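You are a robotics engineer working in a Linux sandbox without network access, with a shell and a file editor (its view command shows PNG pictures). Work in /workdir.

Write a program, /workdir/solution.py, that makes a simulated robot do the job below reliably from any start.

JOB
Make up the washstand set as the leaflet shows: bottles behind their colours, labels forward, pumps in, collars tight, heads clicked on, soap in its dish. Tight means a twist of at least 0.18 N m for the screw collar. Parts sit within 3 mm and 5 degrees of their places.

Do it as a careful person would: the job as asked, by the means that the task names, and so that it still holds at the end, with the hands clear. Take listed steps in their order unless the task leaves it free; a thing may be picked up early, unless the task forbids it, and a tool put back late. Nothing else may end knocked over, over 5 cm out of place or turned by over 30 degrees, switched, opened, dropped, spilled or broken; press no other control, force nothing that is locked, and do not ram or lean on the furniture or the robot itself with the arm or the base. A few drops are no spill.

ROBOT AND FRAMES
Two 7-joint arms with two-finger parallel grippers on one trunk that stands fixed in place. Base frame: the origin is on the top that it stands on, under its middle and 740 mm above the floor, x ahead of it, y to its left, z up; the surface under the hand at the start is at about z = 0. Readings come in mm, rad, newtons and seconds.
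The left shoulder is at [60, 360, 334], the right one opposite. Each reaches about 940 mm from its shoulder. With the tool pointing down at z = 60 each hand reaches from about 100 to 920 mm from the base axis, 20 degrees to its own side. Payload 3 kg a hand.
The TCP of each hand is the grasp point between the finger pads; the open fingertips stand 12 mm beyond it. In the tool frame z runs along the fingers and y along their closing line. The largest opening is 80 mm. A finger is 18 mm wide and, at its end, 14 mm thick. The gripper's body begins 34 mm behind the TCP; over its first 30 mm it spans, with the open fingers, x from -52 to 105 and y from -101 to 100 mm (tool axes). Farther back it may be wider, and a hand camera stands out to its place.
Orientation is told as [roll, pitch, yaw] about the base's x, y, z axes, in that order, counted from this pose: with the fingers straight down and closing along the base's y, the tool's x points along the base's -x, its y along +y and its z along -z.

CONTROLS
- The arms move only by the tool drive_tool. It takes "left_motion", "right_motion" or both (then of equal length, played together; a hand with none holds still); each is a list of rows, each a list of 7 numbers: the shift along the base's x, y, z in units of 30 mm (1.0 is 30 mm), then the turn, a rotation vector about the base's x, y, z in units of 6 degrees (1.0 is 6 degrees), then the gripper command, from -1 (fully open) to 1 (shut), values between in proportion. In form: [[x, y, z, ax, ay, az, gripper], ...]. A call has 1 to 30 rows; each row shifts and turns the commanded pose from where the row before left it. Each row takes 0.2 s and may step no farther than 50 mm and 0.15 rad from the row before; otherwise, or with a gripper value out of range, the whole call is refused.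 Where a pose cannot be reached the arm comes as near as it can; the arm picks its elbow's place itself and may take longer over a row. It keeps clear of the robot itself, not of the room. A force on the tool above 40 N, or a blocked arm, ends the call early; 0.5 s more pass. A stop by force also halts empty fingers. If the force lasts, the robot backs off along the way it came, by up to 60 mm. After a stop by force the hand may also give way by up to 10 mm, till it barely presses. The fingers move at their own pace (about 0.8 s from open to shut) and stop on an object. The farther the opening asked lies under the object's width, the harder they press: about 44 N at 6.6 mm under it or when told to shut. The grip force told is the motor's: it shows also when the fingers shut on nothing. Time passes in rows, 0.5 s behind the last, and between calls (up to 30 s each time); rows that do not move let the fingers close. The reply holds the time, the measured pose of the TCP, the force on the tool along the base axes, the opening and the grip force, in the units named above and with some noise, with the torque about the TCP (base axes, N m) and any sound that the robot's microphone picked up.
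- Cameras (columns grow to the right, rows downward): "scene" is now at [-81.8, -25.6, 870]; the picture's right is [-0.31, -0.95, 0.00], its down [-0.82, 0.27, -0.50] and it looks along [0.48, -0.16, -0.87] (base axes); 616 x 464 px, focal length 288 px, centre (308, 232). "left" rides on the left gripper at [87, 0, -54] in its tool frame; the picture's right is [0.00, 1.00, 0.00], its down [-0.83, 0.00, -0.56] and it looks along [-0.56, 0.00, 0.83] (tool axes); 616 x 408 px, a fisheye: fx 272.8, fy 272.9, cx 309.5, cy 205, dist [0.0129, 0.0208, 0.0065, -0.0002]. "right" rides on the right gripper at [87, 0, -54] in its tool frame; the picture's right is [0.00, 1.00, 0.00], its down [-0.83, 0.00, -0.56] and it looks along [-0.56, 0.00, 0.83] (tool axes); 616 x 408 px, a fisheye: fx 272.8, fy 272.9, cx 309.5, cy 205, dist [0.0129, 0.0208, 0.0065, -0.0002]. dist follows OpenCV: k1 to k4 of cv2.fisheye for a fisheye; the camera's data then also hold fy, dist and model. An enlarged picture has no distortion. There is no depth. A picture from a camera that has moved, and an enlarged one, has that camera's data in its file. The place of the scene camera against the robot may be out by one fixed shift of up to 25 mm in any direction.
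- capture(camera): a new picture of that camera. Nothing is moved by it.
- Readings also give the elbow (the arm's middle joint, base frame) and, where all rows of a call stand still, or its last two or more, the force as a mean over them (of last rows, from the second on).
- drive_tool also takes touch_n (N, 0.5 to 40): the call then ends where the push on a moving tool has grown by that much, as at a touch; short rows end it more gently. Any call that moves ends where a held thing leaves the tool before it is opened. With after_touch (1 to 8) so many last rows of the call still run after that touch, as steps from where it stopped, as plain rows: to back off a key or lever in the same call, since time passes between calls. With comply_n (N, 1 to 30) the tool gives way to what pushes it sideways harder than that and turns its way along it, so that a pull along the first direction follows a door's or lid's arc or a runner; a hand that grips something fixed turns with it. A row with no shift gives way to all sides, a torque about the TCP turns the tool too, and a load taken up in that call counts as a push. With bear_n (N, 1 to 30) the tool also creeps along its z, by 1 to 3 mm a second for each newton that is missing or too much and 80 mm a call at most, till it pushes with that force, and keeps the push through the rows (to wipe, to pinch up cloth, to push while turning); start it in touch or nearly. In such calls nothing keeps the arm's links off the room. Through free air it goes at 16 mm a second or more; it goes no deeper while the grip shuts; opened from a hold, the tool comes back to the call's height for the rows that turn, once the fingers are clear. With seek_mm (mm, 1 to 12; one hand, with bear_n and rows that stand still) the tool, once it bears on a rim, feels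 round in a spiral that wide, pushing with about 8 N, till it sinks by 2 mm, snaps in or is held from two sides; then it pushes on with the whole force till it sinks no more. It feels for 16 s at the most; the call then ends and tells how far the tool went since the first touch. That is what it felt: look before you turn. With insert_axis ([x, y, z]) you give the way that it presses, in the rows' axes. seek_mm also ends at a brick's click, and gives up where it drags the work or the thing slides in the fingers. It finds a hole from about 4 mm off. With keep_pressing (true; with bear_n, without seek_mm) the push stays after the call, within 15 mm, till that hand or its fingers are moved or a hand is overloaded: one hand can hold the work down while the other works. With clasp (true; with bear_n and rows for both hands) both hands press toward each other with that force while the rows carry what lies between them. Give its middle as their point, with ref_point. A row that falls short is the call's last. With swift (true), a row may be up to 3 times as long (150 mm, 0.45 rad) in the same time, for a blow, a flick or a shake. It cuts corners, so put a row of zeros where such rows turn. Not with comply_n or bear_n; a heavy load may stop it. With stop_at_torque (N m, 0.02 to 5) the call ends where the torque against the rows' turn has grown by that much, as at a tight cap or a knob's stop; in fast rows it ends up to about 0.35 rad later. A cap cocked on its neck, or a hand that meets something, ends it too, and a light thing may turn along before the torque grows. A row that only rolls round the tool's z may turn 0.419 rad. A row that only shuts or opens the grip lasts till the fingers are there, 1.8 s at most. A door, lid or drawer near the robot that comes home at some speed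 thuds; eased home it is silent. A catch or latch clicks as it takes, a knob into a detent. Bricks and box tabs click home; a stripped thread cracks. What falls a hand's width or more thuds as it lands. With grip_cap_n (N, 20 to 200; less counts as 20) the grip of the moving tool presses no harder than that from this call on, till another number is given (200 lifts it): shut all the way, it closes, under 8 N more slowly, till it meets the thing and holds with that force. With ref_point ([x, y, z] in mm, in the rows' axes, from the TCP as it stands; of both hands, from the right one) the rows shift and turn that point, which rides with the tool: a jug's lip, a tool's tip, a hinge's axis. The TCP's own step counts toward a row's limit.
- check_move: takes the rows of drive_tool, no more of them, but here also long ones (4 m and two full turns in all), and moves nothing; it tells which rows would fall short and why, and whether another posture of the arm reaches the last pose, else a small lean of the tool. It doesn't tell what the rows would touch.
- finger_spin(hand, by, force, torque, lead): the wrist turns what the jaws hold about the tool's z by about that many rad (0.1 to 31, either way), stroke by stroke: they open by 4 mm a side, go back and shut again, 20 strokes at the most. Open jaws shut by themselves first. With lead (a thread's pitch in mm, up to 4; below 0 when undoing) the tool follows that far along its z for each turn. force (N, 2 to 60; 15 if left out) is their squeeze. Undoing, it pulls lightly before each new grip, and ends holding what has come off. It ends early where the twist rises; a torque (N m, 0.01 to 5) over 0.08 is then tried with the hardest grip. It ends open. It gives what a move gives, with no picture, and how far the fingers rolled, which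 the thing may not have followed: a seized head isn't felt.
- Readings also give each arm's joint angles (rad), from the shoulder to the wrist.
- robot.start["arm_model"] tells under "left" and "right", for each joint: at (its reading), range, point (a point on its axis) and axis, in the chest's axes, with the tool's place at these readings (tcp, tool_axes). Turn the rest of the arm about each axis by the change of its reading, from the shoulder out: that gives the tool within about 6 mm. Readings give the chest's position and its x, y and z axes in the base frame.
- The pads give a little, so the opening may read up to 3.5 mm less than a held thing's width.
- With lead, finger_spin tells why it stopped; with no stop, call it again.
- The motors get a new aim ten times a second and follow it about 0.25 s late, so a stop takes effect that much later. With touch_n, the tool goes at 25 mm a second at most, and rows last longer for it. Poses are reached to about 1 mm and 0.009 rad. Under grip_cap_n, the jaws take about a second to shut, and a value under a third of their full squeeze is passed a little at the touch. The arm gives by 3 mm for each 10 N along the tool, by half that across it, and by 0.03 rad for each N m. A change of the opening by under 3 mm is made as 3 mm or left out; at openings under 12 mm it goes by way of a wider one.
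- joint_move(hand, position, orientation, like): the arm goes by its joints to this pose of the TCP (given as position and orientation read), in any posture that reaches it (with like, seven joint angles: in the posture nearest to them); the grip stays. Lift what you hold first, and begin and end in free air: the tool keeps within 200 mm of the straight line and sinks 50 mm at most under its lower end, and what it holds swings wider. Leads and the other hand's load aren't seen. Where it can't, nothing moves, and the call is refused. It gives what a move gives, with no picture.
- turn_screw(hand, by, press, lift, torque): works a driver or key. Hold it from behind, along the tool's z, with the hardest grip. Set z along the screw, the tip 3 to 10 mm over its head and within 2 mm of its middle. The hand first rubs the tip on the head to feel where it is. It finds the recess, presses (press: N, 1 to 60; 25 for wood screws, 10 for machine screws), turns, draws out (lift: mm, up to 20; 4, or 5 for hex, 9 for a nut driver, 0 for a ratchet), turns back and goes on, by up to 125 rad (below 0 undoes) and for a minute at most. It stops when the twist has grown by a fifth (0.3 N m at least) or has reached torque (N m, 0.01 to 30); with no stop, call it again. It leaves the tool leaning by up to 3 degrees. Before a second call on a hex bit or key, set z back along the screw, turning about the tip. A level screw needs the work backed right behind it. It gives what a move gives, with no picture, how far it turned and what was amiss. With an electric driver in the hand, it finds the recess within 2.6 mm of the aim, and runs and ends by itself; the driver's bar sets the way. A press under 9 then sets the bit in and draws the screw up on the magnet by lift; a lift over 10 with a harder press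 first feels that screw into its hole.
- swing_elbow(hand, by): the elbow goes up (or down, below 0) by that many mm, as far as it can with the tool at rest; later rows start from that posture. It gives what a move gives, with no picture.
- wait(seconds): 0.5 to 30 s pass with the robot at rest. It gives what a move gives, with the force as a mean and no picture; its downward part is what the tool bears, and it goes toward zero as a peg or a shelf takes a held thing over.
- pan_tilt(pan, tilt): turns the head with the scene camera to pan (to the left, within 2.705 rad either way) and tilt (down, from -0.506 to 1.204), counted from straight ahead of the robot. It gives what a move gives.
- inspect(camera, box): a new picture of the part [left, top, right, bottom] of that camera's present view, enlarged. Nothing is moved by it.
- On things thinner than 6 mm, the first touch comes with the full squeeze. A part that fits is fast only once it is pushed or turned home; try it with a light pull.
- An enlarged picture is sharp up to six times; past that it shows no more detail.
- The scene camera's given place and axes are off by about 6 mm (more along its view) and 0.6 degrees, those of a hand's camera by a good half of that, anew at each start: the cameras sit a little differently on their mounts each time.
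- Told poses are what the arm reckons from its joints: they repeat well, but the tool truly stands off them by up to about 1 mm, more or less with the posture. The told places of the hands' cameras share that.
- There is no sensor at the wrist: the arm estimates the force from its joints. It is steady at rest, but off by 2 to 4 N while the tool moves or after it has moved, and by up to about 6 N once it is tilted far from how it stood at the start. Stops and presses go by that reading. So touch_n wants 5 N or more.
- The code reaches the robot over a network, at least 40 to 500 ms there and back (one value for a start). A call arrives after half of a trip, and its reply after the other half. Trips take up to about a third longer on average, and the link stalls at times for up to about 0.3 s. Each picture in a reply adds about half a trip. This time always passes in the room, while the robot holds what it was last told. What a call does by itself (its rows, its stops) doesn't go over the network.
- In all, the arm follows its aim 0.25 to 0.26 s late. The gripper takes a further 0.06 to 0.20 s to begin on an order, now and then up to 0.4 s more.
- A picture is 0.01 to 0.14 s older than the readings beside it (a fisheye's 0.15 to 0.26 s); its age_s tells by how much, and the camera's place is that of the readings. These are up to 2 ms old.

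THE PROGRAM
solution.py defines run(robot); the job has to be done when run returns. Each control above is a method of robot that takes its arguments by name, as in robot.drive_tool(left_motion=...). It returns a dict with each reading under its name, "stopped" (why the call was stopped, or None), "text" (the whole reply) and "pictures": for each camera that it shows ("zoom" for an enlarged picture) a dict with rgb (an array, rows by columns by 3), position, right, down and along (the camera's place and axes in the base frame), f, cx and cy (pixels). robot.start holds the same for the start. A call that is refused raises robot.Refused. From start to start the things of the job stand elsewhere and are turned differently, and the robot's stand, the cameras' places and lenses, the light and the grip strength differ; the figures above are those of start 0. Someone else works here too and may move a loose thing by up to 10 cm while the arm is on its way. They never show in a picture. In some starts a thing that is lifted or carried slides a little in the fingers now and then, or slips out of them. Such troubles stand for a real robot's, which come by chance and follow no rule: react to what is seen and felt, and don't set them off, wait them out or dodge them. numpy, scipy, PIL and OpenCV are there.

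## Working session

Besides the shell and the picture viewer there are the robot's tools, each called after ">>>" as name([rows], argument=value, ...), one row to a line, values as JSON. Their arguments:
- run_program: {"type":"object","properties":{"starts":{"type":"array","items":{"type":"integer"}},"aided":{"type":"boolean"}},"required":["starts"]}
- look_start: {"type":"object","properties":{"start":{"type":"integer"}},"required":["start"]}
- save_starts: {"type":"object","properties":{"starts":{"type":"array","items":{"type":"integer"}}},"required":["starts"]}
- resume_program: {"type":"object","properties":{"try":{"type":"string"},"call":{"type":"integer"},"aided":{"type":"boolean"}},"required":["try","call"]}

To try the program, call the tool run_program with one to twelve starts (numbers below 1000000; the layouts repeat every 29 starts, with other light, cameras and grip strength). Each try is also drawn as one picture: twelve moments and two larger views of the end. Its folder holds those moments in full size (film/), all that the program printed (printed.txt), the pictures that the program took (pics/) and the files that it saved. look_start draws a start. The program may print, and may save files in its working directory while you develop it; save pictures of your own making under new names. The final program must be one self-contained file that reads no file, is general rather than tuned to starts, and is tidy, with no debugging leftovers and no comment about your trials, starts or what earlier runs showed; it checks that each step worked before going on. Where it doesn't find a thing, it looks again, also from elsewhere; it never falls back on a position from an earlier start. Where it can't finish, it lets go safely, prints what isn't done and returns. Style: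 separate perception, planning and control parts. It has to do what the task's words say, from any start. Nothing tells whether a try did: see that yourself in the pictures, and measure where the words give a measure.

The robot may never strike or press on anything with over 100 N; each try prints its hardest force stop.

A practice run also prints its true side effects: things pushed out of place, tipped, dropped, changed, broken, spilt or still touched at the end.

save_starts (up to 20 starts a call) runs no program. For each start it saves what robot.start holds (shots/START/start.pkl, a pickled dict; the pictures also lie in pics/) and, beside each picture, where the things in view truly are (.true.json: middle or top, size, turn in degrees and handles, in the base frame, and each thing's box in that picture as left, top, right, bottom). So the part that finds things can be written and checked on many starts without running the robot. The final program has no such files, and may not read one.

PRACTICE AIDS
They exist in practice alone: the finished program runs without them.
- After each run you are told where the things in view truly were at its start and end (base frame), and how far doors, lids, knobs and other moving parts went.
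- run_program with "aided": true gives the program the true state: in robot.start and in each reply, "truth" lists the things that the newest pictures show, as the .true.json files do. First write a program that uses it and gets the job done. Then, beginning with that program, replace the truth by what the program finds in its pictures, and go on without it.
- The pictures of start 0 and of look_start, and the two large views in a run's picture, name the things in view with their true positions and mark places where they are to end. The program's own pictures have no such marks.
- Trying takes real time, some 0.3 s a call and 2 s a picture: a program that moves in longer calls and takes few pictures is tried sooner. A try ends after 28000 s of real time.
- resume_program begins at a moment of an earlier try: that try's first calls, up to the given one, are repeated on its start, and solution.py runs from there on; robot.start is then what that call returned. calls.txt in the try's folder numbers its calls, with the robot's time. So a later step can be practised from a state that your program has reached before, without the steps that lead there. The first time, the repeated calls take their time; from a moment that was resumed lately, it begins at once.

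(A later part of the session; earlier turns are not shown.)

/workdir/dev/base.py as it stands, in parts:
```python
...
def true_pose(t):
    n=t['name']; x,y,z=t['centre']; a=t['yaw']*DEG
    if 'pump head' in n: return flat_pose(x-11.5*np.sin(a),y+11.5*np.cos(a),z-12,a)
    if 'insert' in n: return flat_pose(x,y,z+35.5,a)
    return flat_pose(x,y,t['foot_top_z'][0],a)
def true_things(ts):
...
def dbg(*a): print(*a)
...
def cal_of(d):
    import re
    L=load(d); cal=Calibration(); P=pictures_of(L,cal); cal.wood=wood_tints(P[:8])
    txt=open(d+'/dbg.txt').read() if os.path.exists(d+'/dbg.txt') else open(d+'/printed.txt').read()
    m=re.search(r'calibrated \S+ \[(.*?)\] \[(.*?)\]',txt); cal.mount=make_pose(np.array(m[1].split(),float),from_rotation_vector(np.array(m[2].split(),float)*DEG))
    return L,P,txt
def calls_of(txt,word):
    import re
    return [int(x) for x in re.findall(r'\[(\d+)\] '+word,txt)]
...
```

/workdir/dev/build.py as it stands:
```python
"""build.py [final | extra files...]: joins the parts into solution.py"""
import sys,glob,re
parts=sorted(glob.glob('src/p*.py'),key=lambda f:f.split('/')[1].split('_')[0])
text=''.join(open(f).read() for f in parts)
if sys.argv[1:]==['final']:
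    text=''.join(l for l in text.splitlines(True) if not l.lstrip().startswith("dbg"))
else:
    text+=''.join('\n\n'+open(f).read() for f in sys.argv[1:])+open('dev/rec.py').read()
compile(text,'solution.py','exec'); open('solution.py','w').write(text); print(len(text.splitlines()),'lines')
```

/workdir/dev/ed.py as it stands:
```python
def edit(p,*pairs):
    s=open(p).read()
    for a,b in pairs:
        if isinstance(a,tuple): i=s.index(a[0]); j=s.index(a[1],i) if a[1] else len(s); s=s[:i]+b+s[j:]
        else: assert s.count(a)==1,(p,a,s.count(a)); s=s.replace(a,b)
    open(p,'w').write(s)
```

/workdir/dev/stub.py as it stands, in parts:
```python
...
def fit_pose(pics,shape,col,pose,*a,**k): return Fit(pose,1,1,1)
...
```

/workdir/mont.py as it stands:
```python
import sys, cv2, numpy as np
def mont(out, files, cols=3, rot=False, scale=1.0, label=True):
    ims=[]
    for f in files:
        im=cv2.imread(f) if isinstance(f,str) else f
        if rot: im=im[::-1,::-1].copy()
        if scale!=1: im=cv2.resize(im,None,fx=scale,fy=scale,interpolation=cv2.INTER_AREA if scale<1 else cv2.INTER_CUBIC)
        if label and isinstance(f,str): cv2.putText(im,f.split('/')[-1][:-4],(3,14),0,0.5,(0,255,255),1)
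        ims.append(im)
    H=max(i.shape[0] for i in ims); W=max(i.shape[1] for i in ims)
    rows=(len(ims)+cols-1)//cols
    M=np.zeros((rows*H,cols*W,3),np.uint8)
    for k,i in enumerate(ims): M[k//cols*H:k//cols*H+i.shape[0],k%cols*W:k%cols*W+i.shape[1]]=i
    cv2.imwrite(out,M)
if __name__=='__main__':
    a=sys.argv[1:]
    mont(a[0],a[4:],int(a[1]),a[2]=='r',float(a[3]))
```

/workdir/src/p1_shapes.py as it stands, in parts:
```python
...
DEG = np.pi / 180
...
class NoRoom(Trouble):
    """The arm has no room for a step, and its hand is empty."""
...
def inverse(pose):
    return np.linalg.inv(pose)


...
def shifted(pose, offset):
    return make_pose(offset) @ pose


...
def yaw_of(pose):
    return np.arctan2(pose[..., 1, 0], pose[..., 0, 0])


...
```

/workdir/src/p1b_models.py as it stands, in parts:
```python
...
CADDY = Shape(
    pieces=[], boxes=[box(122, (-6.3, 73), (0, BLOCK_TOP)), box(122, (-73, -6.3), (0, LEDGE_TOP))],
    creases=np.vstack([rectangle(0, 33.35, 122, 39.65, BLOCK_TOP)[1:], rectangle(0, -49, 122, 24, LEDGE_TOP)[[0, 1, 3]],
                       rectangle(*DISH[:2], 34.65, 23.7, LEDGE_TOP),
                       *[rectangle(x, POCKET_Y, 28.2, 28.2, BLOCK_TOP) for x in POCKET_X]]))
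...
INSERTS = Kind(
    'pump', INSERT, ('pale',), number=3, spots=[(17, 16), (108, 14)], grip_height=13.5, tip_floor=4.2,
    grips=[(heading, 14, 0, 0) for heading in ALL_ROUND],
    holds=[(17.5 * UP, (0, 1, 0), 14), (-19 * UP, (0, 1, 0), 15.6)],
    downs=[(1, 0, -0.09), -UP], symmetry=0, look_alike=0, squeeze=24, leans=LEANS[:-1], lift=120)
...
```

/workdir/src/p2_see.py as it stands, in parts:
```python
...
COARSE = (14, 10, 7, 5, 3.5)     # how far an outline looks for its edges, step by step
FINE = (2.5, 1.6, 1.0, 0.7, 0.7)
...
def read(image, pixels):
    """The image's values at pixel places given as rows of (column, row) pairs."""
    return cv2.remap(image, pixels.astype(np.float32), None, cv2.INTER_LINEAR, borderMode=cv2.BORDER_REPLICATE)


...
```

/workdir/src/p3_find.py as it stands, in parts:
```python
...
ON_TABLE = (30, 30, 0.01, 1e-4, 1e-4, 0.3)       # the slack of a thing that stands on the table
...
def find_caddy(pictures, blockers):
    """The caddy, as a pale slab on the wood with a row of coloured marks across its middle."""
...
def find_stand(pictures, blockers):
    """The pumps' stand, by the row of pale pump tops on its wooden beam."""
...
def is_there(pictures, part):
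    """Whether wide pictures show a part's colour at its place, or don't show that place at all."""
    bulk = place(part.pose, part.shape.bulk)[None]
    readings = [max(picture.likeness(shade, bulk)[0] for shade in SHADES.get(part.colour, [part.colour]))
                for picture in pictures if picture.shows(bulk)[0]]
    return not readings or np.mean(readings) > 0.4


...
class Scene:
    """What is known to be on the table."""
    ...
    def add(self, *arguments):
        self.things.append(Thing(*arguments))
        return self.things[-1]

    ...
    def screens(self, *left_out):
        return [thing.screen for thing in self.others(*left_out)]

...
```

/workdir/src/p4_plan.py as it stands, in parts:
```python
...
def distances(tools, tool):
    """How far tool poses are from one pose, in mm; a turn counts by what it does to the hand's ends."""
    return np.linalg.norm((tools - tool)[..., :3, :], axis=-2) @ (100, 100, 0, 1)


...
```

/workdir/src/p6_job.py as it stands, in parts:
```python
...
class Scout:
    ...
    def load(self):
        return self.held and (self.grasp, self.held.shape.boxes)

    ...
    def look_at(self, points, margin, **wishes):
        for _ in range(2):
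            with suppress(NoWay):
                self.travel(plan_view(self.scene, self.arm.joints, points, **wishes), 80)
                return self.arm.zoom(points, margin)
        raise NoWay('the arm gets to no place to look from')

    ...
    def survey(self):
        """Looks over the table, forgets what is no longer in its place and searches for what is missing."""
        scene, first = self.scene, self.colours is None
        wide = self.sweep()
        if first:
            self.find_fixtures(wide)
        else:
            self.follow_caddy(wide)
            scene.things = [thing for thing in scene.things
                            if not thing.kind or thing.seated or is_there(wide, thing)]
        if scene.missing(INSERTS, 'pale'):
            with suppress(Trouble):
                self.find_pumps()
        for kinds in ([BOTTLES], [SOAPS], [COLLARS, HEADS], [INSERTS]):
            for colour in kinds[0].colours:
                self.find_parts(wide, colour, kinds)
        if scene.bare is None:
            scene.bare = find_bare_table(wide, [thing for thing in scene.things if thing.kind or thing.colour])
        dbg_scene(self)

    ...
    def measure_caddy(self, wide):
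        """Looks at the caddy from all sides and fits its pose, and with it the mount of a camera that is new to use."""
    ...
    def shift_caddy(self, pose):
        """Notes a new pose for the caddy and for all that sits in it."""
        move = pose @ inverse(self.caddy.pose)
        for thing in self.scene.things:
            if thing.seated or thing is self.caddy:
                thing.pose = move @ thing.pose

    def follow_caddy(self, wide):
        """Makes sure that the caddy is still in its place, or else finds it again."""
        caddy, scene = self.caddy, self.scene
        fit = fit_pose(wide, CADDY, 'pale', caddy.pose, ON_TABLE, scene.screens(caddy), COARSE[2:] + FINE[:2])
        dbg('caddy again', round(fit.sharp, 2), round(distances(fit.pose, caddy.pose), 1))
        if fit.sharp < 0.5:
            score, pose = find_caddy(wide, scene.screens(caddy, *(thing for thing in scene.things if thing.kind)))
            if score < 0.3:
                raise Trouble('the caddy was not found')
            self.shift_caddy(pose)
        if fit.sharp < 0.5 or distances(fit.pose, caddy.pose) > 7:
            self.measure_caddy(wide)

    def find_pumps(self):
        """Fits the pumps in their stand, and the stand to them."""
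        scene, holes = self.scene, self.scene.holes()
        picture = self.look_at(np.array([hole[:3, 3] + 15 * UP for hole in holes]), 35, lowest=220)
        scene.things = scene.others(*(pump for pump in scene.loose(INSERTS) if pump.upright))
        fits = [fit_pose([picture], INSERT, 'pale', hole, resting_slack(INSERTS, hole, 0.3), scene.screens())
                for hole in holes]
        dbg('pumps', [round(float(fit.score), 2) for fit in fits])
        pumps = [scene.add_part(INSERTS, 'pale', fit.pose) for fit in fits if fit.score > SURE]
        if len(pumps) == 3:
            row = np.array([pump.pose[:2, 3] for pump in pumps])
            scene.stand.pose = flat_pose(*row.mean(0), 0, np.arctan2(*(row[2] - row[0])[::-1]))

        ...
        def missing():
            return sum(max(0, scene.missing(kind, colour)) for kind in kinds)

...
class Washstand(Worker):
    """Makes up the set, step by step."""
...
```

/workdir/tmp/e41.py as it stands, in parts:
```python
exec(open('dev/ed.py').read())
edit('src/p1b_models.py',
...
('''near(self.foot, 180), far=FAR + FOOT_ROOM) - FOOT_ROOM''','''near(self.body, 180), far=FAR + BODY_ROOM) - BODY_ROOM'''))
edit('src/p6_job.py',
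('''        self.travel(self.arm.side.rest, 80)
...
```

```bash
cd /workdir && grep -v "spot\|label\|width" runs/041_start26/dbg.txt | sed 's/  */ /g' | cut -c1-150 | head -32; echo; grep -A22 "== LEFT" runs/041_start21/dbg.txt | sed 's/  */ /g' | cut -c1-150; grep "force on the tool\|REFUSED" runs/041_start21/dbg.txt | cut -c1-100 | awk '{$1="";print}' | sort | uniq -c
```

```text
[17] leaflet 0.89
[17] caddy 0.73
[17] stand 0.95
[25] calibrated 0.9167291822955739 [-2.07 1.56 1.1 ] [-0.02 0.12 -0.36] 4 |err [-0.3 -0.3 0.1] yaw -0.1 tilt 0.0/0
[28] pumps [0.95, 0.98, 1.0]
[64] scene: leaflet [ 2.8 1. -18. ] yaw 0.2; caddy [-0.3 -0.3 0. ] yaw -0.1; stand [1.1 0.5 0. ] yaw 0.4; pump [ 0.9 0.3 -0.5]; pump [ 1.1 0.5 -0.5]; 
[64] == green bottle cost 19.0 lean 0 t 105.3 DETOUR 
[70] take green bottle score 0.9 sharp 0.98 seen 1.0 moved 5.3 |err [ 0.9 -0.4 -1.3] yaw -0.6 tilt 0.1/0
[79] held green bottle score 0.91 sharp 0.99 seen 0.54 slip [-0.6 -1.58 0.82] 1.2 |err [-0.6 -1. -0.2] yaw -0.4 tilt 1.1/0
[80] aside green bottle [ 392. -120. 0.] 0
[82] touch at 1.0
[84] == green bottle cost 8.6 lean 34 t 142.8 
[88] take green bottle score 0.92 sharp 1.0 seen 1.0 moved 2.0 |err [-0. -0.7 -0.6] yaw 0.4 tilt 0.1/0
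[97] held green bottle score 0.83 sharp 0.99 seen 0.85 slip [ 0.1 -0.91 0.68] 0.7 |err [-0.4 0.1 0.5] yaw -0.6 tilt 0.6/0
[97] host caddy score 0.33 sharp 0.33 seen 0.45 moved [ 0.72 -1.14 -0.02] |err [-62.6 -9.4 -0. ] yaw 0.5 tilt 0.0/0
[97] host caddy score 0.33 sharp 0.33 seen 0.45 moved [ 0.72 -1.14 -0.02] |err [-62.6 -9.4 -0. ] yaw 0.5 tilt 0.0/0
[97] TROUBLE the caddy is not where it was
[101] held green bottle score 0.84 sharp 0.97 seen 0.86 slip [0.04 0.45 0.41] 0.9 |err [-0.5 -0.4 0.9] yaw 0.8 tilt 0.2/0
[103] aside green bottle [ 392. -120. 0.] 0
[105] touch at 1.3
[123] caddy again 0.62 3.2
[123] scene: leaflet [ 2.8 1. -18. ] yaw 0.2; caddy [-0.3 -0.3 0. ] yaw -0.1; stand [1.1 0.5 0. ] yaw 0.4; pump [ 0.9 0.3 -0.5]; pump [ 1.1 0.5 -0.5];
[123] == green bottle cost 9.0 lean 30 t 202.0 
[126] take green bottle score 0.9 sharp 0.81 seen 1.0 moved 1.4 |err [ 0.1 -0.6 -1.5] yaw 1.1 tilt 0.1/0
[136] held green bottle score 0.89 sharp 0.84 seen 0.83 slip [-1.37 -0.4 1.61] 0.7 |err [ 1. -0.1 0.1] yaw 1.0 tilt 0.6/0
[136] host caddy score 0.45 sharp 0.45 seen 0.43 moved [-0.3 1.43 0.05] |err [-63.6 -6.8 0. ] yaw 0.4 tilt 0.0/0
[136] host caddy score 0.45 sharp 0.45 seen 0.43 moved [-0.3 1.43 0.05] |err [-63.6 -6.8 0. ] yaw 0.4 tilt 0.0/0
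[136] TROUBLE the caddy is not where it was
[141] held green bottle score 0.92 sharp 0.87 seen 0.83 slip [ 0.24 -0.59 0.49] 0.5 |err [1. 0.2 0.4] yaw 1.1 tilt 0.7/1
[142] aside green bottle [ 392. -120. 0.] 0
[144] touch at 0.9
[165] caddy again 0.61 4.2

[793] == LEFT install
[819] calibrated 0.8692946058091287 [ 2.16 -0.83 -3.51] [ 0.08 -0.43 -0.07] 4 |err [-0.3 0.3 0.3] yaw -0.2 tilt 0.2/0
[819] == soap cost 8.7 lean 6 t 1402.2 
[823] take soap score 0.95 sharp 1.0 seen 1.0 moved 2.3 |err [ 0.2 -1.1 1. ] yaw -0.2 tilt 0.1/0
[827] width 61.6 62 19.0
[833] held soap score 0.99 sharp 1.0 seen 0.91 slip [-2.32 -1.35 -0.15] 0.8 |err [-0.5 -0.8 0.8] yaw -0.3 tilt 0.6/0
[833] host caddy score 0.93 sharp 0.93 seen 0.32 moved [-0.81 -0.7 0.09] |err [-1.1 -0.5 0.1] yaw -0.6 tilt 0.1/0
[836] touch at 0.5
[839] host caddy score 0.73 sharp 0.75 seen 0.24 moved [ 0.31 0.69 -0.06] |err [-0.8 0.2 0. ] yaw -0.7 tilt 0.0/0
[839] check soap score 0.95 sharp 0.96 seen 0.65 shift [ 0.58 -0.35 0.62] tilt 0.6 spin 0.5 |err [-1.1 -0.1 0.7] yaw -0.3 tilt 0.6/0
[848] check head score 0.94 sharp 0.94 seen 1.0 shift [ 1.18 -0.49 0.09] tilt 0.4 spin -0.3 |err [-0.1 0.4 0.2] yaw 0.1 tilt 0.4/0
[850] check head score 0.87 sharp 0.94 seen 1.0 shift [0.3 0.66 0.45] tilt 0.3 spin -1.7 |err [-0.1 0.6 -0.3] yaw -1.2 tilt 0.3/3
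[852] check head score 0.86 sharp 0.96 seen 1.0 shift [0.96 0.35 0.22] tilt 0.6 spin -0.2 |err [-0. 0.4 0.2] yaw -0.6 tilt 0.6/0
[854] host caddy score 0.84 sharp 0.86 seen 0.24 moved [ 1.39 -0.48 0.11] |err [ 0.6 -0.2 0.1] yaw -0.1 tilt 0.1/0
[854] check soap score 0.98 sharp 0.97 seen 0.7 shift [0.32 0. 0.53] tilt 0.7 spin -0.0 |err [ 0.4 -0.2 0.7] yaw -0.2 tilt 0.7/0
      5  REFUSED joint_move it found no way there; nothing moved
      1  drive_tool: heard: snap | stopped in row 7 (right hand): the force on the tool passed its limi
      2  drive_tool: stopped in row 2 (right hand): the force on the tool passed its limit at 40 N (the
```

```bash
cd /workdir && sed -n 236,290p src/p2_see.py; grep -n "^def find_caddy" -B32 -A16 src/p3_find.py
```

```text
    def score(self):
        return (self.contrast + self.sharp) / 2 * min(1.0, self.seen / 0.25)

    @property
    def certain(self):
        """Whether the fit shows a thing to be there that wasn't known before."""
        return self.score > SURE and self.sharp > 0.7 and self.seen > 0.4


def fit_pose(pictures, shape, colour, pose, slack, blockers=(), reaches=COARSE + FINE,
             axes=np.eye(3), pivot=None, mount_slack=None):
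    """Moves the shape from a first pose till its outline lies on the pictures' edges.

    slack tells how far the pose may be out, along and about the given axes through the pivot (a point
    of the shape, its middle if left out). With mount_slack the camera's mount is corrected in the same go.
    """
    first, calibration, pivot = pose, pictures[0].calibration, shape.middle if pivot is None else pivot
    firmness = 1 / np.r_[slack, np.full(6, 1e-6) if mount_slack is None else mount_slack] ** 2
    found = []
    for reach in reaches:
        centre = place(pose, pivot)
        found = [(picture, find_edges(picture, shape, colour, pose, reach, blockers)) for picture in pictures]
        found = [(picture, edges) for picture, edges in found if edges]
        if not found:
            return Fit(pose)
        rates = np.vstack([np.hstack([
            edges.slopes @ axes, np.cross(edges.points - centre, edges.slopes) @ axes,
            -edges.slopes @ picture.camera[:3, :3],
            -np.cross(edges.points - picture.eye, edges.slopes) @ picture.camera[:3, :3]])
            for picture, edges in found])
        offsets = np.concatenate([edges.offsets for _, edges in found])
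        noise = np.concatenate([np.full(len(edges.points), max(0.15, 0.6 * edges.pixel, reach / 5))
                                for _, edges in found])
        trust = np.concatenate([edges.strengths * 30 / edges.total for _, edges in found]) / noise ** 2
        drift = np.r_[(centre - place(first, pivot)) @ axes,
                      rotation_vector(pose[:3, :3] @ first[:3, :3].T) @ axes,
                      calibration.mount[:3, 3], rotation_vector(calibration.mount[:3, :3])]
        drift[6:] *= mount_slack is not None
        step = np.zeros(12)
        for width in (4, 2, 1.5, 1.5):
            weights = trust / (1 + ((offsets - rates @ step) / (width * noise)) ** 2) ** 2
            step = np.linalg.solve((rates.T * weights) @ rates + np.diag(firmness),
                                   rates.T @ (weights * offsets) - firmness * drift)
        move = make_pose(centre + axes @ step[:3], from_rotation_vector(axes @ step[3:6]))
        pose = move @ shifted(pose, -centre)
        if mount_slack is not None:
            calibration.mount = calibration.mount @ make_pose(step[6:9], from_rotation_vector(step[9:]))
    sharp = np.concatenate([(abs(e.offsets) < max(0.45, 1.2 * e.pixel)) & (e.strengths > 0.15) for _, e in found])
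    contrasts = np.concatenate([edges.contrasts for _, edges in found])
    contrasts = contrasts[~np.isnan(contrasts)] if shape.pieces else sharp
    seen = max(len(edges.points) / edges.total for _, edges in found)
    return Fit(pose, seen, contrasts.mean() if len(contrasts) else 0.0, sharp.mean())
33-        weight, pixels = weight.reshape(TABLE.shape[:2]), picture.project(points).reshape(TABLE.shape)
34-        sums += [weight * read(picture.map(colour), pixels) for colour in colours]
35-        weights += weight
36-    return (sums / weights).astype(np.float32)
37-
38-
39-def match_pattern(terms, angles):
40-    """The flat pose at which a pattern suits best, and how well. Its terms are (map, points, weight)."""
41-    half = int(max(np.linalg.norm(points, axis=1).max() for _, points, _ in terms) / CELL) + 1
42-    best = (-np.inf, None)
43-    for angle in angles:
44-        score = 0
45-        for chart, points, weight in terms:
46-            cells = np.round(points @ turn(2, angle)[:2, :2].T / CELL).astype(int) + half
47-            kernel = np.zeros((2 * half + 1,) * 2, np.float32)
48-            np.add.at(kernel, tuple(cells.T), weight / len(points))
49-            score = score + cv2.filter2D(chart, -1, kernel, borderType=cv2.BORDER_CONSTANT)
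50-        if score.max() > best[0]:
51-            best = (score.max(), flat_pose(*TABLE.reshape(-1, 2)[score.argmax()], 0, angle))
52-    return best
53-
54-
55-def find_leaflet(pictures, blockers):
56-    """The leaflet, by its pale foot edge with wood before it and on both sides."""
57-    pale, wood = plan_views(pictures, ('pale', 'wood'), 0, blockers)
58-    sides = np.vstack([patch((-250, -216), (-20, 12)), patch((216, 250), (-20, 12))])
59-    score, pose = match_pattern([(pale - wood, patch(208, (2, 22)), 1), (wood - pale, patch(208, (-22, -2)), 1),
60-                                 (wood - pale, sides, 0.6)], np.arange(-180, 30, 3) * DEG)
61-    pose = pose @ flat_pose(0, 96.5)
62-    return score / 2.6, fit_pose(pictures, LEAFLET, 'pale', pose, ON_TABLE, blockers, COARSE).pose
63-
64-
65:def find_caddy(pictures, blockers):
66-    """The caddy, as a pale slab on the wood with a row of coloured marks across its middle."""
67-    pale, *marks = plan_views(pictures, ('pale',) + BOTTLE_COLOURS, 30, blockers)
68-    around = np.vstack([patch(140, (80, 92)), patch(140, (-92, -80)), patch((128, 140), 80), patch((-140, -128), 80)])
69-    row = np.vstack([patch((x - 20, x + 20), 4) for x in POCKET_X])
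70-    score, pose = match_pattern([(pale, patch(120, 70), 1), (pale, around, -1), (sum(marks), row, 1)],
71-                                np.arange(0, 180, 4) * DEG)
72-    fits = [fit_pose(pictures, CADDY, 'pale', pose @ flat_pose(0, 0, 0, way), ON_TABLE, blockers, COARSE + FINE[:2])
73-            for way in (0, np.pi)]
74-    return score / 2, max(fits, key=lambda fit: fit.sharp).pose
75-
76-
77-def find_stand(pictures, blockers):
78-    """The pumps' stand, by the row of pale pump tops on its wooden beam."""
79-    pale, wood = plan_views(pictures, ('pale', 'wood'), STAND_TOP + 4, blockers)
80-    tops = np.vstack([patch((x - 8, x + 8), 8) for x in STAND_HOLES])
81-    between = np.vstack([patch((x - 8, x + 8), 14) for x in (-86, -30, 30, 86)])
```

```bash
cd /workdir && cat > tmp/h3.py <<'E'
exec(open('dev/base.py').read())
import re
for d in sys.argv[1:]:
    txt=open(d+'/dbg.txt').read(); cs=calls_of(txt,'caddy again')
    if not cs: continue
    L,P,txt=cal_of(d); out=d[5:]+':'
    for c in sorted({cs[0],cs[-1]}):
        W=[p for p in P if L[p.call][0]=='capture' and c-40<p.call<=c][-8:]
        t=[t for p in W for t in p.truth if 'caddy' in t['name']][-1]; T=true_pose(t)
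        seen={(x['name'],tuple(x['centre'])):x for p in W for x in p.truth}.values()
        n=sum('bottle' in x['name'] and x['centre'][2]>65 for x in seen)
        sc=Scene(); sc.things+=[x for x in true_things(seen) if not x.kind and x.name!='caddy']
        s,B=find_caddy(W,sc.screens()); e=(inverse(T)@B)
        out+=f' n{n} A{re.search(rf"\[{c}\] caddy again (\S+)",txt)[1]} B{s:.2f} e{e[:2,3].round()} {yaw_of(e)/DEG:.0f} |'
    print(out,flush=True)
E
sed -i 's/out+=f. n{n} A{re.search(rf"\\\[{c}\\\] caddy again (\\S+)",txt)\[1\]} B/A=re.search(rf"\\[{c}\\] caddy again (\\S+)",txt)[1]; out+=f'"'"' n{n} A{A} B/' tmp/h3.py
D=$(grep -l "caddy again" runs/03[0-9]_*/dbg.txt runs/04*/dbg.txt | xargs -n1 dirname | while read d; do [ -f $d/log.pkl ] && echo $d; done); echo $D | wc -w; echo $D | tr ' ' '\n' | tail -n 22 | xargs -n 11 -P 2 timeout 560 python3 tmp/h3.py 2>&1 | cut -c1-150; cat runs/0[23]*/dbg.txt | grep "caddy again" | awk '{print $4}' | sort -n | awk '{a[NR]=$1} END{print NR,a[1],a[int(NR*.02)+1],a[int(NR*.1)],a[int(NR*.25)],a[int(NR/2)]}'
```

```text
22
032_start69: n3 A0.88 B0.53 e[0. 1.] -0 | n3 A0.92 B0.51 e[1. 1.] -1 |
030_start36: n3 A0.95 B0.50 e[-1.  0.] 0 | n3 A0.86 B0.52 e[-0.  0.] 0 |
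032_start70: n3 A0.91 B0.59 e[-0.  0.] 0 | n3 A0.93 B0.56 e[-0.  0.] 0 |
030_start38: n3 A0.93 B0.42 e[0. 1.] -0 | n3 A0.87 B0.38 e[0. 1.] 0 |
032_start71: n3 A0.93 B0.53 e[-0.  0.] 0 | n4 A0.9 B0.41 e[-0. -0.] 1 |
030_start44: n3 A0.92 B0.61 e[-0.  1.] -0 | n3 A0.92 B0.60 e[-1.  1.] 0 |
031_start36: n3 A0.9 B0.52 e[ 1. -1.] 0 | n3 A0.88 B0.51 e[0. 0.] -0 |
032_start73: n3 A0.9 B0.67 e[-0.  1.] -0 | n3 A0.85 B0.53 e[-1.  0.] -0 |
031_start58: n3 A0.91 B0.61 e[0. 1.] 0 | n3 A0.88 B0.43 e[1. 1.] 0 |
032_start75: n3 A0.92 B0.55 e[1. 0.] -0 | n3 A0.9 B0.57 e[1. 0.] -0 |
033_start44: n3 A0.93 B0.69 e[-0.  0.] -0 |
031_start61: n3 A0.95 B0.64 e[0. 1.] 0 | n3 A0.95 B0.54 e[0. 0.] 0 |
033_start64: n3 A0.97 B0.54 e[ 1. -1.] -0 |
032_start59: n3 A0.92 B0.69 e[ 0. -1.] 0 | n3 A0.93 B0.46 e[-0. -0.] 0 |
034_start95: n1 A0.97 B0.74 e[-0. -0.] 0 | n1 A0.97 B0.72 e[-0. -0.] 0 |
032_start62: n3 A0.94 B0.55 e[-2.  9.] -6 | n4 A0.94 B0.52 e[0. 1.] -0 |
034_start96: n3 A0.93 B0.38 e[1. 1.] 0 | n3 A0.89 B0.32 e[1. 0.] 0 |
032_start64: n0 A0.97 B0.85 e[-0. -1.] 0 | n2 A0.73 B0.75 e[ 1. -1.] 0 |
037_start23: n3 A0.89 B0.56 e[ 0. -1.] -0 | n3 A0.85 B0.63 e[ 0. -1.] -0 |
032_start66: n1 A0.88 B0.72 e[ 2. -1.] 0 | n3 A0.88 B0.59 e[1. 0.] 0 |
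041_start26: n0 A0.62 B0.78 e[-1.  1.] 0 | n0 A0.6 B0.77 e[0. 0.] 0 |
032_start67: n3 A0.96 B0.57 e[-1.  0.] 0 | n3 A0.87 B0.53 e[-1. -0.] 0 |
309 0.72 0.79 0.84 0.88 0.9
```

```bash
cd /workdir && cat > tmp/h4.py <<'E'
import pickle,sys,numpy as np
for f in sys.argv[1:]:
    try: L=pickle.load(open(f,'rb'))
    except Exception: continue
    last={}; out=[]
    for i,(n,k,r) in enumerate(L):
        if isinstance(r,dict):
            for t in r.get('truth') or []:
                if any(w in t['name'] for w in ('caddy','pump stand','peg','leaflet')):
                    p=last.get(t['name'])
                    if p is not None and np.linalg.norm(np.subtract(t['centre'],p['centre']))>12: out.append(f"{t['name']}@{i} {np.linalg.norm(np.subtract(t['centre'],p['centre'])):.0f}mm {t['yaw']-p['yaw']:.0f}deg")
                    last[t['name']]=t
    if out: print(f[5:-8],'; '.join(out[:4]),flush=True)
E
ls runs/*/log.pkl | wc -l; ls runs/*/log.pkl | xargs -n 20 -P 2 timeout 550 python3 tmp/h4.py; df -h /workdir | tail -1
```

```text
133
037_start23 pump stand@523 104mm 51deg
041_start26 cement caddy@90 64mm -1deg
/dev/vda        252G   14G   69G  17% /Traceback (most recent call last):
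  File "/workdir/tmp/h4.py", line 6, in <module>
    for i,(n,k,r) in enumerate(L):
          ^^^^^^^
ValueError: too many values to unpack (expected 3)
```

```bash
cd /workdir && cat > tmp/e42.py <<'E'
exec(open('dev/ed.py').read())
edit('src/p6_job.py',
(('''        caddy, scene = self.caddy, self.scene
        fit = fit_pose(wide, CADDY''','''        picture = self.look_at(np.array([hole'''),
'''        def fit_at(pose):
            self.shift_caddy(pose)
            return fit_pose(wide, CADDY, 'pale', pose, ON_TABLE, scene.screens(caddy), COARSE[2:] + FINE[:2])
        caddy, scene = self.caddy, self.scene
        fit = fit_at(caddy.pose)
        dbg('caddy again', round(fit.sharp, 2), round(distances(fit.pose, caddy.pose), 1))
        if fit.sharp < 0.8 or distances(fit.pose, caddy.pose) > 7:
            _, found = find_caddy(wide, scene.screens(caddy, *(thing for thing in scene.things if thing.kind)))
            self.shift_caddy(max(fit, fit_at(found), key=lambda fit: fit.sharp).pose)
            self.measure_caddy(wide)

    def follow_stand(self, wide):
        """Searches for the stand anew, for when none of the pumps is where it was."""
        score, pose = find_stand(wide, self.scene.screens(self.scene.stand))
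        if score > 0.5:
            self.scene.stand.pose = pose

    def find_pumps(self):
        """Fits the pumps in their stand, and the stand to them."""
        scene, holes = self.scene, self.scene.holes()
'''),
('''                            if not thing.kind or thing.seated or is_there(wide, thing)]
''','''                            if not thing.kind or thing.seated or is_there(wide, thing)]
            if scene.missing(INSERTS, 'pale') == INSERTS.number:
                self.follow_stand(wide)
'''))
E
python3 tmp/e42.py && python3 dev/build.py dev/truth.py
```

```text
2747 lines
```

>>> run_program(starts=[26,23], aided=true)

```text
start 26: the program ran to its end; ended at 1148 s after 646 calls; force stops 0; side effects: none; picture: runs/042_start26/film.png
truly, at the start (base frame, mm): cement caddy middle [250.0, -216.0, 18.0], turned 126.0 degrees; yellow pump bottle middle [355.0, 150.0, 57.0], turned -36.0 degrees; pump insert middle [473.0, -485.0, 89.0], turned -106.0 degrees; green pump bottle middle [177.0, 111.0, 57.0], turned -130.0 degrees; pump insert middle [456.0, -543.0, 89.0], turned -106.0 degrees; purple pump bottle middle [357.0, 14.0, 57.0], turned -49.0 degrees; pump insert middle [440.0, -601.0, 89.0], turned -106.0 degrees; pink soap cake middle [161.0, 18.0, 12.0], turned -113.0 degrees; screw collar middle [196.0, -427.0, 9.0], turned -85.0 degrees; pump head middle [333.0, -438.0, 20.0], turned 98.0 degrees; screw collar middle [125.0, -494.0, 9.0], turned -45.0 degrees; pump head middle [342.0, -499.0, 20.0], turned 98.0 degrees; screw collar middle [229.0, -532.0, 9.0], turned -93.0 degrees; pump head middle [331.0, -553.0, 20.0], turned 96.0 degrees; pump stand middle [456.0, -543.0, 62.0], turned -106.0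 degrees; peg board middle [330.0, -501.0, 8.0], turned -82.0 degrees
truly, at the end (base frame, mm): cement caddy middle [250.0, -216.0, 18.0], turned 126.0 degrees; yellow pump bottle middle [269.0, -302.0, 69.0], turned 125.0 degrees; pump insert middle [269.0, -301.0, 89.0], turned -109.0 degrees; green pump bottle middle [221.0, -237.0, 69.0], turned 126.0 degrees; pump insert middle [175.0, -172.0, 89.0], turned -22.0 degrees; purple pump bottle middle [176.0, -172.0, 69.0], turned 125.0 degrees; pump insert middle [221.0, -238.0, 89.0], turned -36.0 degrees; pink soap cake middle [286.0, -190.0, 24.0], turned -54.0 degrees; screw collar middle [269.0, -302.0, 121.0], turned 117.0 degrees; pump head middle [230.0, -231.0, 159.0], turned 126.0 degrees; screw collar middle [176.0, -172.0, 121.0], turned -177.0 degrees; pump head middle [279.0, -295.0, 159.0], turned 125.0 degrees; screw collar middle [221.0, -237.0, 121.0], turned 146.0 degrees; pump head middle [184.0, -165.0, 159.0], turned 126.0 degrees; washstand set leaflet middle [609.0, -186.0, 133.0], turned -74.0 degrees; peg board middle [330.0, -501.0, 8.0], turned -82.0 degrees
The washstand set is made up.
calls 646 pictures 104 cpu 44

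start 23: the program ran to its end; ended at 1137 s after 644 calls; force stops 0; side effects: none; picture: runs/042_start23/film.png
truly, at the start (base frame, mm): cement caddy middle [285.0, -212.0, 18.0], turned -35.0 degrees; yellow pump bottle middle [347.0, 118.0, 57.0], turned -141.0 degrees; pump insert middle [408.0, -430.0, 89.0], turned -67.0 degrees; green pump bottle middle [244.0, 9.0, 57.0], turned -101.0 degrees; pump insert middle [431.0, -485.0, 89.0], turned -67.0 degrees; purple pump bottle middle [403.0, 21.0, 57.0], turned -73.0 degrees; pump insert middle [455.0, -541.0, 89.0], turned -67.0 degrees; pink soap cake middle [95.0, 6.0, 12.0], turned -61.0 degrees; screw collar middle [221.0, -455.0, 9.0], turned -102.0 degrees; pump head middle [312.0, -448.0, 20.0], turned 90.0 degrees; screw collar middle [150.0, -522.0, 9.0], turned -81.0 degrees; pump head middle [312.0, -510.0, 20.0], turned 90.0 degrees; screw collar middle [205.0, -551.0, 9.0], turned -111.0 degrees; pump head middle [312.0, -572.0, 20.0], turned 90.0 degrees; washstand set leaflet middle [591.0, -108.0, 133.0], turned -97.0 degrees; peg board middle [300.0, -510.0, 8.0], turned -90.0 degrees
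truly, at the end (base frame, mm): cement caddy middle [285.0, -212.0, 18.0], turned -35.0 degrees; yellow pump bottle middle [241.0, -138.0, 69.0], turned -36.0 degrees; pump insert middle [305.0, -184.0, 89.0], turned -47.0 degrees; green pump bottle middle [305.0, -184.0, 69.0], turned -35.0 degrees; pump insert middle [371.0, -230.0, 89.0], turned 30.0 degrees; purple pump bottle middle [371.0, -230.0, 69.0], turned -37.0 degrees; pump insert middle [241.0, -138.0, 89.0], turned -45.0 degrees; pink soap cake middle [260.0, -248.0, 24.0], turned 145.0 degrees; screw collar middle [371.0, -230.0, 121.0], turned -162.0 degrees; pump head middle [364.0, -239.0, 159.0], turned -36.0 degrees; screw collar middle [305.0, -184.0, 121.0], turned -166.0 degrees; pump head middle [298.0, -193.0, 160.0], turned -35.0 degrees; screw collar middle [241.0, -138.0, 121.0], turned 49.0 degrees; pump head middle [234.0, -147.0, 159.0], turned -35.0 degrees; pump stand middle [431.0, -485.0, 62.0], turned -67.0 degrees; peg board middle [300.0, -510.0, 8.0], turned -90.0 degrees
The washstand set is made up.
calls 644 pictures 91 cpu 52
```

```bash
cd /workdir && grep -A3 "== LEFT" runs/042_start26/dbg.txt | sed 's/  */ /g' | cut -c1-130; grep "strokes of\|STOP" runs/042_start26/dbg.txt | head -9 | cut -c1-100; grep -c REFUSED runs/042_start2*/dbg.txt; python3 - <<'E'
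exec(open('dev/base.py').read())
L=pickle.load(open('runs/041_start26/log.pkl','rb'))
for i in range(86,92):
    n,k,r=L[i]; print(i,n,r.get('right_position'),r.get('right_force'),[t['centre'] for t in r.get('truth') or [] if 'caddy' in t['name']])
E
cat > dev/z10.py <<'E'
_survey=Washstand.survey
def _moved(self):
    first=self.colours is None; _survey(self)
    if first: self.shift_caddy(shifted(self.caddy.pose,np.array([-45.,40,0])))
Washstand.survey=_moved
_do=Washstand.do; _tried=set()
def _left(self,step,*a):
    key=(step.__name__,*[getattr(x,'name',str(x)[:4]) for x in a])
    if key not in _tried and (key[0] in('tighten','click') and key[1]=='1' or key[:2]==('install','soap') or key==('install','head','2') or key==('install','bottle','0')):
        _tried.add(key); calls=[]
        def once(*a):
            if not calls: calls.append(1); raise NoRoom('forced')
            step(*a)
        once.__name__=str(key); return _do(self,once,*a)
    _do(self,step,*a)
Washstand.do=_left
E
python3 dev/build.py dev/truth.py dev/z10.py
```

```text
[214] == LEFT tighten
[241] calibrated 0.8960645812310797 [ 1.65 0.62 -3.22] [-0.11 0.03 -0.12] 4 |err [-0. -0.8 0. ] yaw -0.2 tilt 0.1/0
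[241] strokes of 120 lean 0
[253] locate 0.98 1.0 0.63 [-0.93 0.7 -0.45] |err [-0.1 0.5 0.3] tilt 0.2/0
[241] strokes of 120 lean 0
[291] stroke 925 21 STOP Tz 0.01 dz -0.5 true yaw 147.0 112.0
[297] stroke 930 4 STOP Tz 0.12 dz 0.1 true yaw 144.0 112.0
[301] stroke 935 1 STOP Tz 0.1 dz -0.1 true yaw 144.0 112.0
[327] strokes of 60 lean 34
[416] stroke 923 19 STOP Tz 0.14 dz 0.3 true yaw 116.0 112.0
[420] stroke 928 2 STOP Tz 0.28 dz -0.1 true yaw 116.0 112.0
[426] stroke 933 1 STOP Tz 0.13 dz -0.2 true yaw 116.0 112.0
[451] strokes of 90 lean -30
runs/042_start23/dbg.txt:4
runs/042_start26/dbg.txt:0
86 joint_move [392.3, -119.1, 142.8] [2.6, 1.5, 0.0] [[250.0, -216.0, 18.0]]
87 drive_tool [392.3, -119.0, 142.7] [2.5, 1.5, 0.0] [[250.0, -216.0, 18.0]]
88 inspect None None [[250.0, -216.0, 18.0]]
89 drive_tool [392.4, -119.2, 142.6] [2.3, 1.1, -0.5] [[250.0, -216.0, 18.0]]
90 drive_tool [392.5, -119.6, 87.4] [1.1, 1.6, 1.7] [[313.0, -208.0, 18.0]]
91 drive_tool [392.4, -119.7, 87.3] [1.2, 1.4, 1.8] [[313.0, -208.0, 18.0]]
2765 lines
```

>>> run_program(starts=[3,12,22], aided=true)

```text
start 3: the program ran to its end; ended at 1417 s after 718 calls; force stops 0; side effects: none; picture: runs/043_start3/film.png
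truly, at the start (base frame, mm): cement caddy middle [284.0, -171.0, 18.0], turned 164.0 degrees; yellow pump bottle middle [204.0, 154.0, 57.0], turned -43.0 degrees; pump insert middle [527.0, -245.0, 89.0], turned -32.0 degrees; green pump bottle middle [104.0, 84.0, 57.0], turned -64.0 degrees; pump insert middle [578.0, -277.0, 89.0], turned -32.0 degrees; purple pump bottle middle [302.0, 74.0, 57.0], turned 15.0 degrees; pump insert middle [629.0, -308.0, 89.0], turned -32.0 degrees; pink soap cake middle [396.0, -26.0, 12.0], turned 147.0 degrees; screw collar middle [375.0, -394.0, 9.0], turned -28.0 degrees; pump head middle [441.0, -300.0, 20.0], turned 134.0 degrees; screw collar middle [340.0, -472.0, 9.0], turned -48.0 degrees; pump head middle [484.0, -345.0, 20.0], turned 134.0 degrees; screw collar middle [435.0, -438.0, 9.0], turned -102.0 degrees; pump head middle [530.0, -396.0, 20.0], turned -35.0 degrees; washstand set leaflet middle [527.0, 77.0, 133.0], turned -48.0 degrees; pump stand middle [578.0, -277.0, 62.0], turned -32.0 degrees
truly, at the end (base frame, mm): cement caddy middle [285.0, -171.0, 18.0], turned 164.0 degrees; yellow pump bottle middle [352.0, -226.0, 69.0], turned 164.0 degrees; pump insert middle [352.0, -226.0, 89.0], turned -29.0 degrees; green pump bottle middle [275.0, -205.0, 69.0], turned 164.0 degrees; pump insert middle [275.0, -204.0, 89.0], turned -2.0 degrees; purple pump bottle middle [198.0, -183.0, 69.0], turned 164.0 degrees; pump insert middle [198.0, -183.0, 89.0], turned 40.0 degrees; pink soap cake middle [297.0, -129.0, 24.0], turned -15.0 degrees; screw collar middle [352.0, -226.0, 121.0], turned 135.0 degrees; pump head middle [201.0, -172.0, 159.0], turned 164.0 degrees; screw collar middle [198.0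, -183.0, 121.0], turned 177.0 degrees; pump head middle [355.0, -215.0, 159.0], turned 165.0 degrees; screw collar middle [275.0, -205.0, 121.0], turned 153.0 degrees; pump head middle [278.0, -193.0, 159.0], turned 165.0 degrees; washstand set leaflet middle [527.0, 77.0, 133.0], turned -48.0 degrees; pump stand middle [578.0, -277.0, 62.0], turned -32.0 degrees
Mishap: the caddy is not where it was.
The washstand set is made up.
calls 718 pictures 119 cpu 184

start 12: the program ran to its end; ended at 1591 s after 906 calls; force stops 1, the hardest at 84 N; side effects: none; picture: runs/043_start12/film.png
truly, at the start (base frame, mm): cement caddy middle [329.0, -250.0, 18.0], turned 73.0 degrees; yellow pump bottle middle [425.0, 106.0, 57.0], turned -9.0 degrees; pump insert middle [438.0, -499.0, 89.0], turned -90.0 degrees; green pump bottle middle [258.0, 64.0, 57.0], turned -119.0 degrees; pump insert middle [438.0, -559.0, 89.0], turned -90.0 degrees; purple pump bottle middle [350.0, -51.0, 57.0], turned 82.0 degrees; pump insert middle [438.0, -619.0, 89.0], turned -90.0 degrees; pink soap cake middle [17.0, -166.0, 12.0], turned 89.0 degrees; screw collar middle [173.0, -395.0, 9.0], turned -105.0 degrees; pump head middle [305.0, -505.0, 20.0], turned 88.0 degrees; screw collar middle [144.0, -521.0, 9.0], turned -95.0 degrees; pump head middle [302.0, -567.0, 20.0], turned 88.0 degrees; screw collar middle [62.0, -604.0, 9.0], turned -83.0 degrees; pump head middle [300.0, -629.0, 20.0], turned 88.0 degrees; washstand set leaflet middle [599.0, -185.0, 133.0], turned -94.0 degrees; pump stand middle [438.0, -559.0, 62.0], turned -90.0 degrees
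truly, at the end (base frame, mm): cement caddy middle [329.0, -250.0, 18.0], turned 73.0 degrees; yellow pump bottle middle [271.0, -317.0, 69.0], turned 73.0 degrees; pump insert middle [319.0, -163.0, 89.0], turned -150.0 degrees; green pump bottle middle [295.0, -239.0, 69.0], turned 72.0 degrees; pump insert middle [295.0, -240.0, 89.0], turned -20.0 degrees; purple pump bottle middle [318.0, -163.0, 69.0], turned 72.0 degrees; pump insert middle [271.0, -316.0, 89.0], turned -50.0 degrees; pink soap cake middle [372.0, -263.0, 24.0], turned -107.0 degrees; screw collar middle [271.0, -317.0, 121.0], turned 90.0 degrees; pump head middle [283.0, -320.0, 159.0], turned 73.0 degrees; screw collar middle [318.0, -163.0, 121.0], turned -140.0 degrees; pump head middle [307.0, -243.0, 159.0], turned 73.0 degrees; screw collar middle [295.0, -239.0, 121.0], turned -143.0 degrees; pump head middle [330.0, -166.0, 159.0], turned 73.0 degrees; washstand set leaflet middle [599.0, -185.0, 133.0], turned -94.0 degrees; pump stand middle [438.0, -559.0, 62.0], turned -90.0 degrees
Mishap: the arm was stopped: stopped (right hand): the force on the tool passed its limit at 84 N (the readings are from after the stop); the commanded pose is now the measured one.
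Mishap: the hand did not get down to the collar.
Mishap: a part cannot be gripped where it is.
Mishap: a part cannot be gripped where it is.
The washstand set is made up.
calls 906 pictures 153 cpu 84

start 22: the program ran to its end; ended at 1318 s after 776 calls; force stops 1, the hardest at 41 N; side effects: none; picture: runs/043_start22/film.png
truly, at the start (base frame, mm): cement caddy middle [378.0, -158.0, 18.0], turned 40.0 degrees; yellow pump bottle middle [227.0, 52.0, 57.0], turned 141.0 degrees; pump insert middle [575.0, -247.0, 89.0], turned -52.0 degrees; green pump bottle middle [125.0, -21.0, 57.0], turned -111.0 degrees; pump insert middle [612.0, -295.0, 89.0], turned -52.0 degrees; purple pump bottle middle [163.0, -101.0, 57.0], turned -57.0 degrees; pump insert middle [649.0, -342.0, 89.0], turned -52.0 degrees; pink soap cake middle [308.0, -432.0, 12.0], turned 137.0 degrees; screw collar middle [433.0, -405.0, 9.0], turned -91.0 degrees; pump head middle [480.0, -305.0, 20.0], turned 123.0 degrees; screw collar middle [615.0, -456.0, 9.0], turned -14.0 degrees; pump head middle [514.0, -357.0, 20.0], turned 123.0 degrees; screw collar middle [494.0, -591.0, 9.0], turned 38.0 degrees; pump head middle [548.0, -408.0, 20.0], turned 123.0 degrees; washstand set leaflet middle [504.0, 110.0, 133.0], turned -38.0 degrees; peg board middle [504.0, -363.0, 8.0], turned -57.0 degrees
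truly, at the end (base frame, mm): cement caddy middle [378.0, -158.0, 18.0], turned 40.0 degrees; yellow pump bottle middle [294.0, -182.0, 69.0], turned 39.0 degrees; pump insert middle [419.0, -79.0, 89.0], turned -163.0 degrees; green pump bottle middle [357.0, -131.0, 69.0], turned 40.0 degrees; pump insert middle [357.0, -132.0, 89.0], turned 136.0 degrees; purple pump bottle middle [419.0, -80.0, 69.0], turned 39.0 degrees; pump insert middle [294.0, -182.0, 89.0], turned 40.0 degrees; pink soap cake middle [407.0, -193.0, 24.0], turned -140.0 degrees; screw collar middle [419.0, -80.0, 121.0], turned 122.0 degrees; pump head middle [301.0, -191.0, 159.0], turned 40.0 degrees; screw collar middle [294.0, -182.0, 121.0], turned 158.0 degrees; pump head middle [426.0, -88.0, 159.0], turned 40.0 degrees; screw collar middle [357.0, -131.0, 121.0], turned 31.0 degrees; pump head middle [364.0, -141.0, 159.0], turned 40.0 degrees; peg board middle [504.0, -363.0, 8.0], turned -57.0 degrees; pump stand middle [612.0, -295.0, 62.0], turned -52.0 degrees
Mishap: the caddy is not where it seemed to be.
Mishap: a part cannot be gripped where it is.
The washstand set is made up.
calls 776 pictures 137 cpu 72
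```

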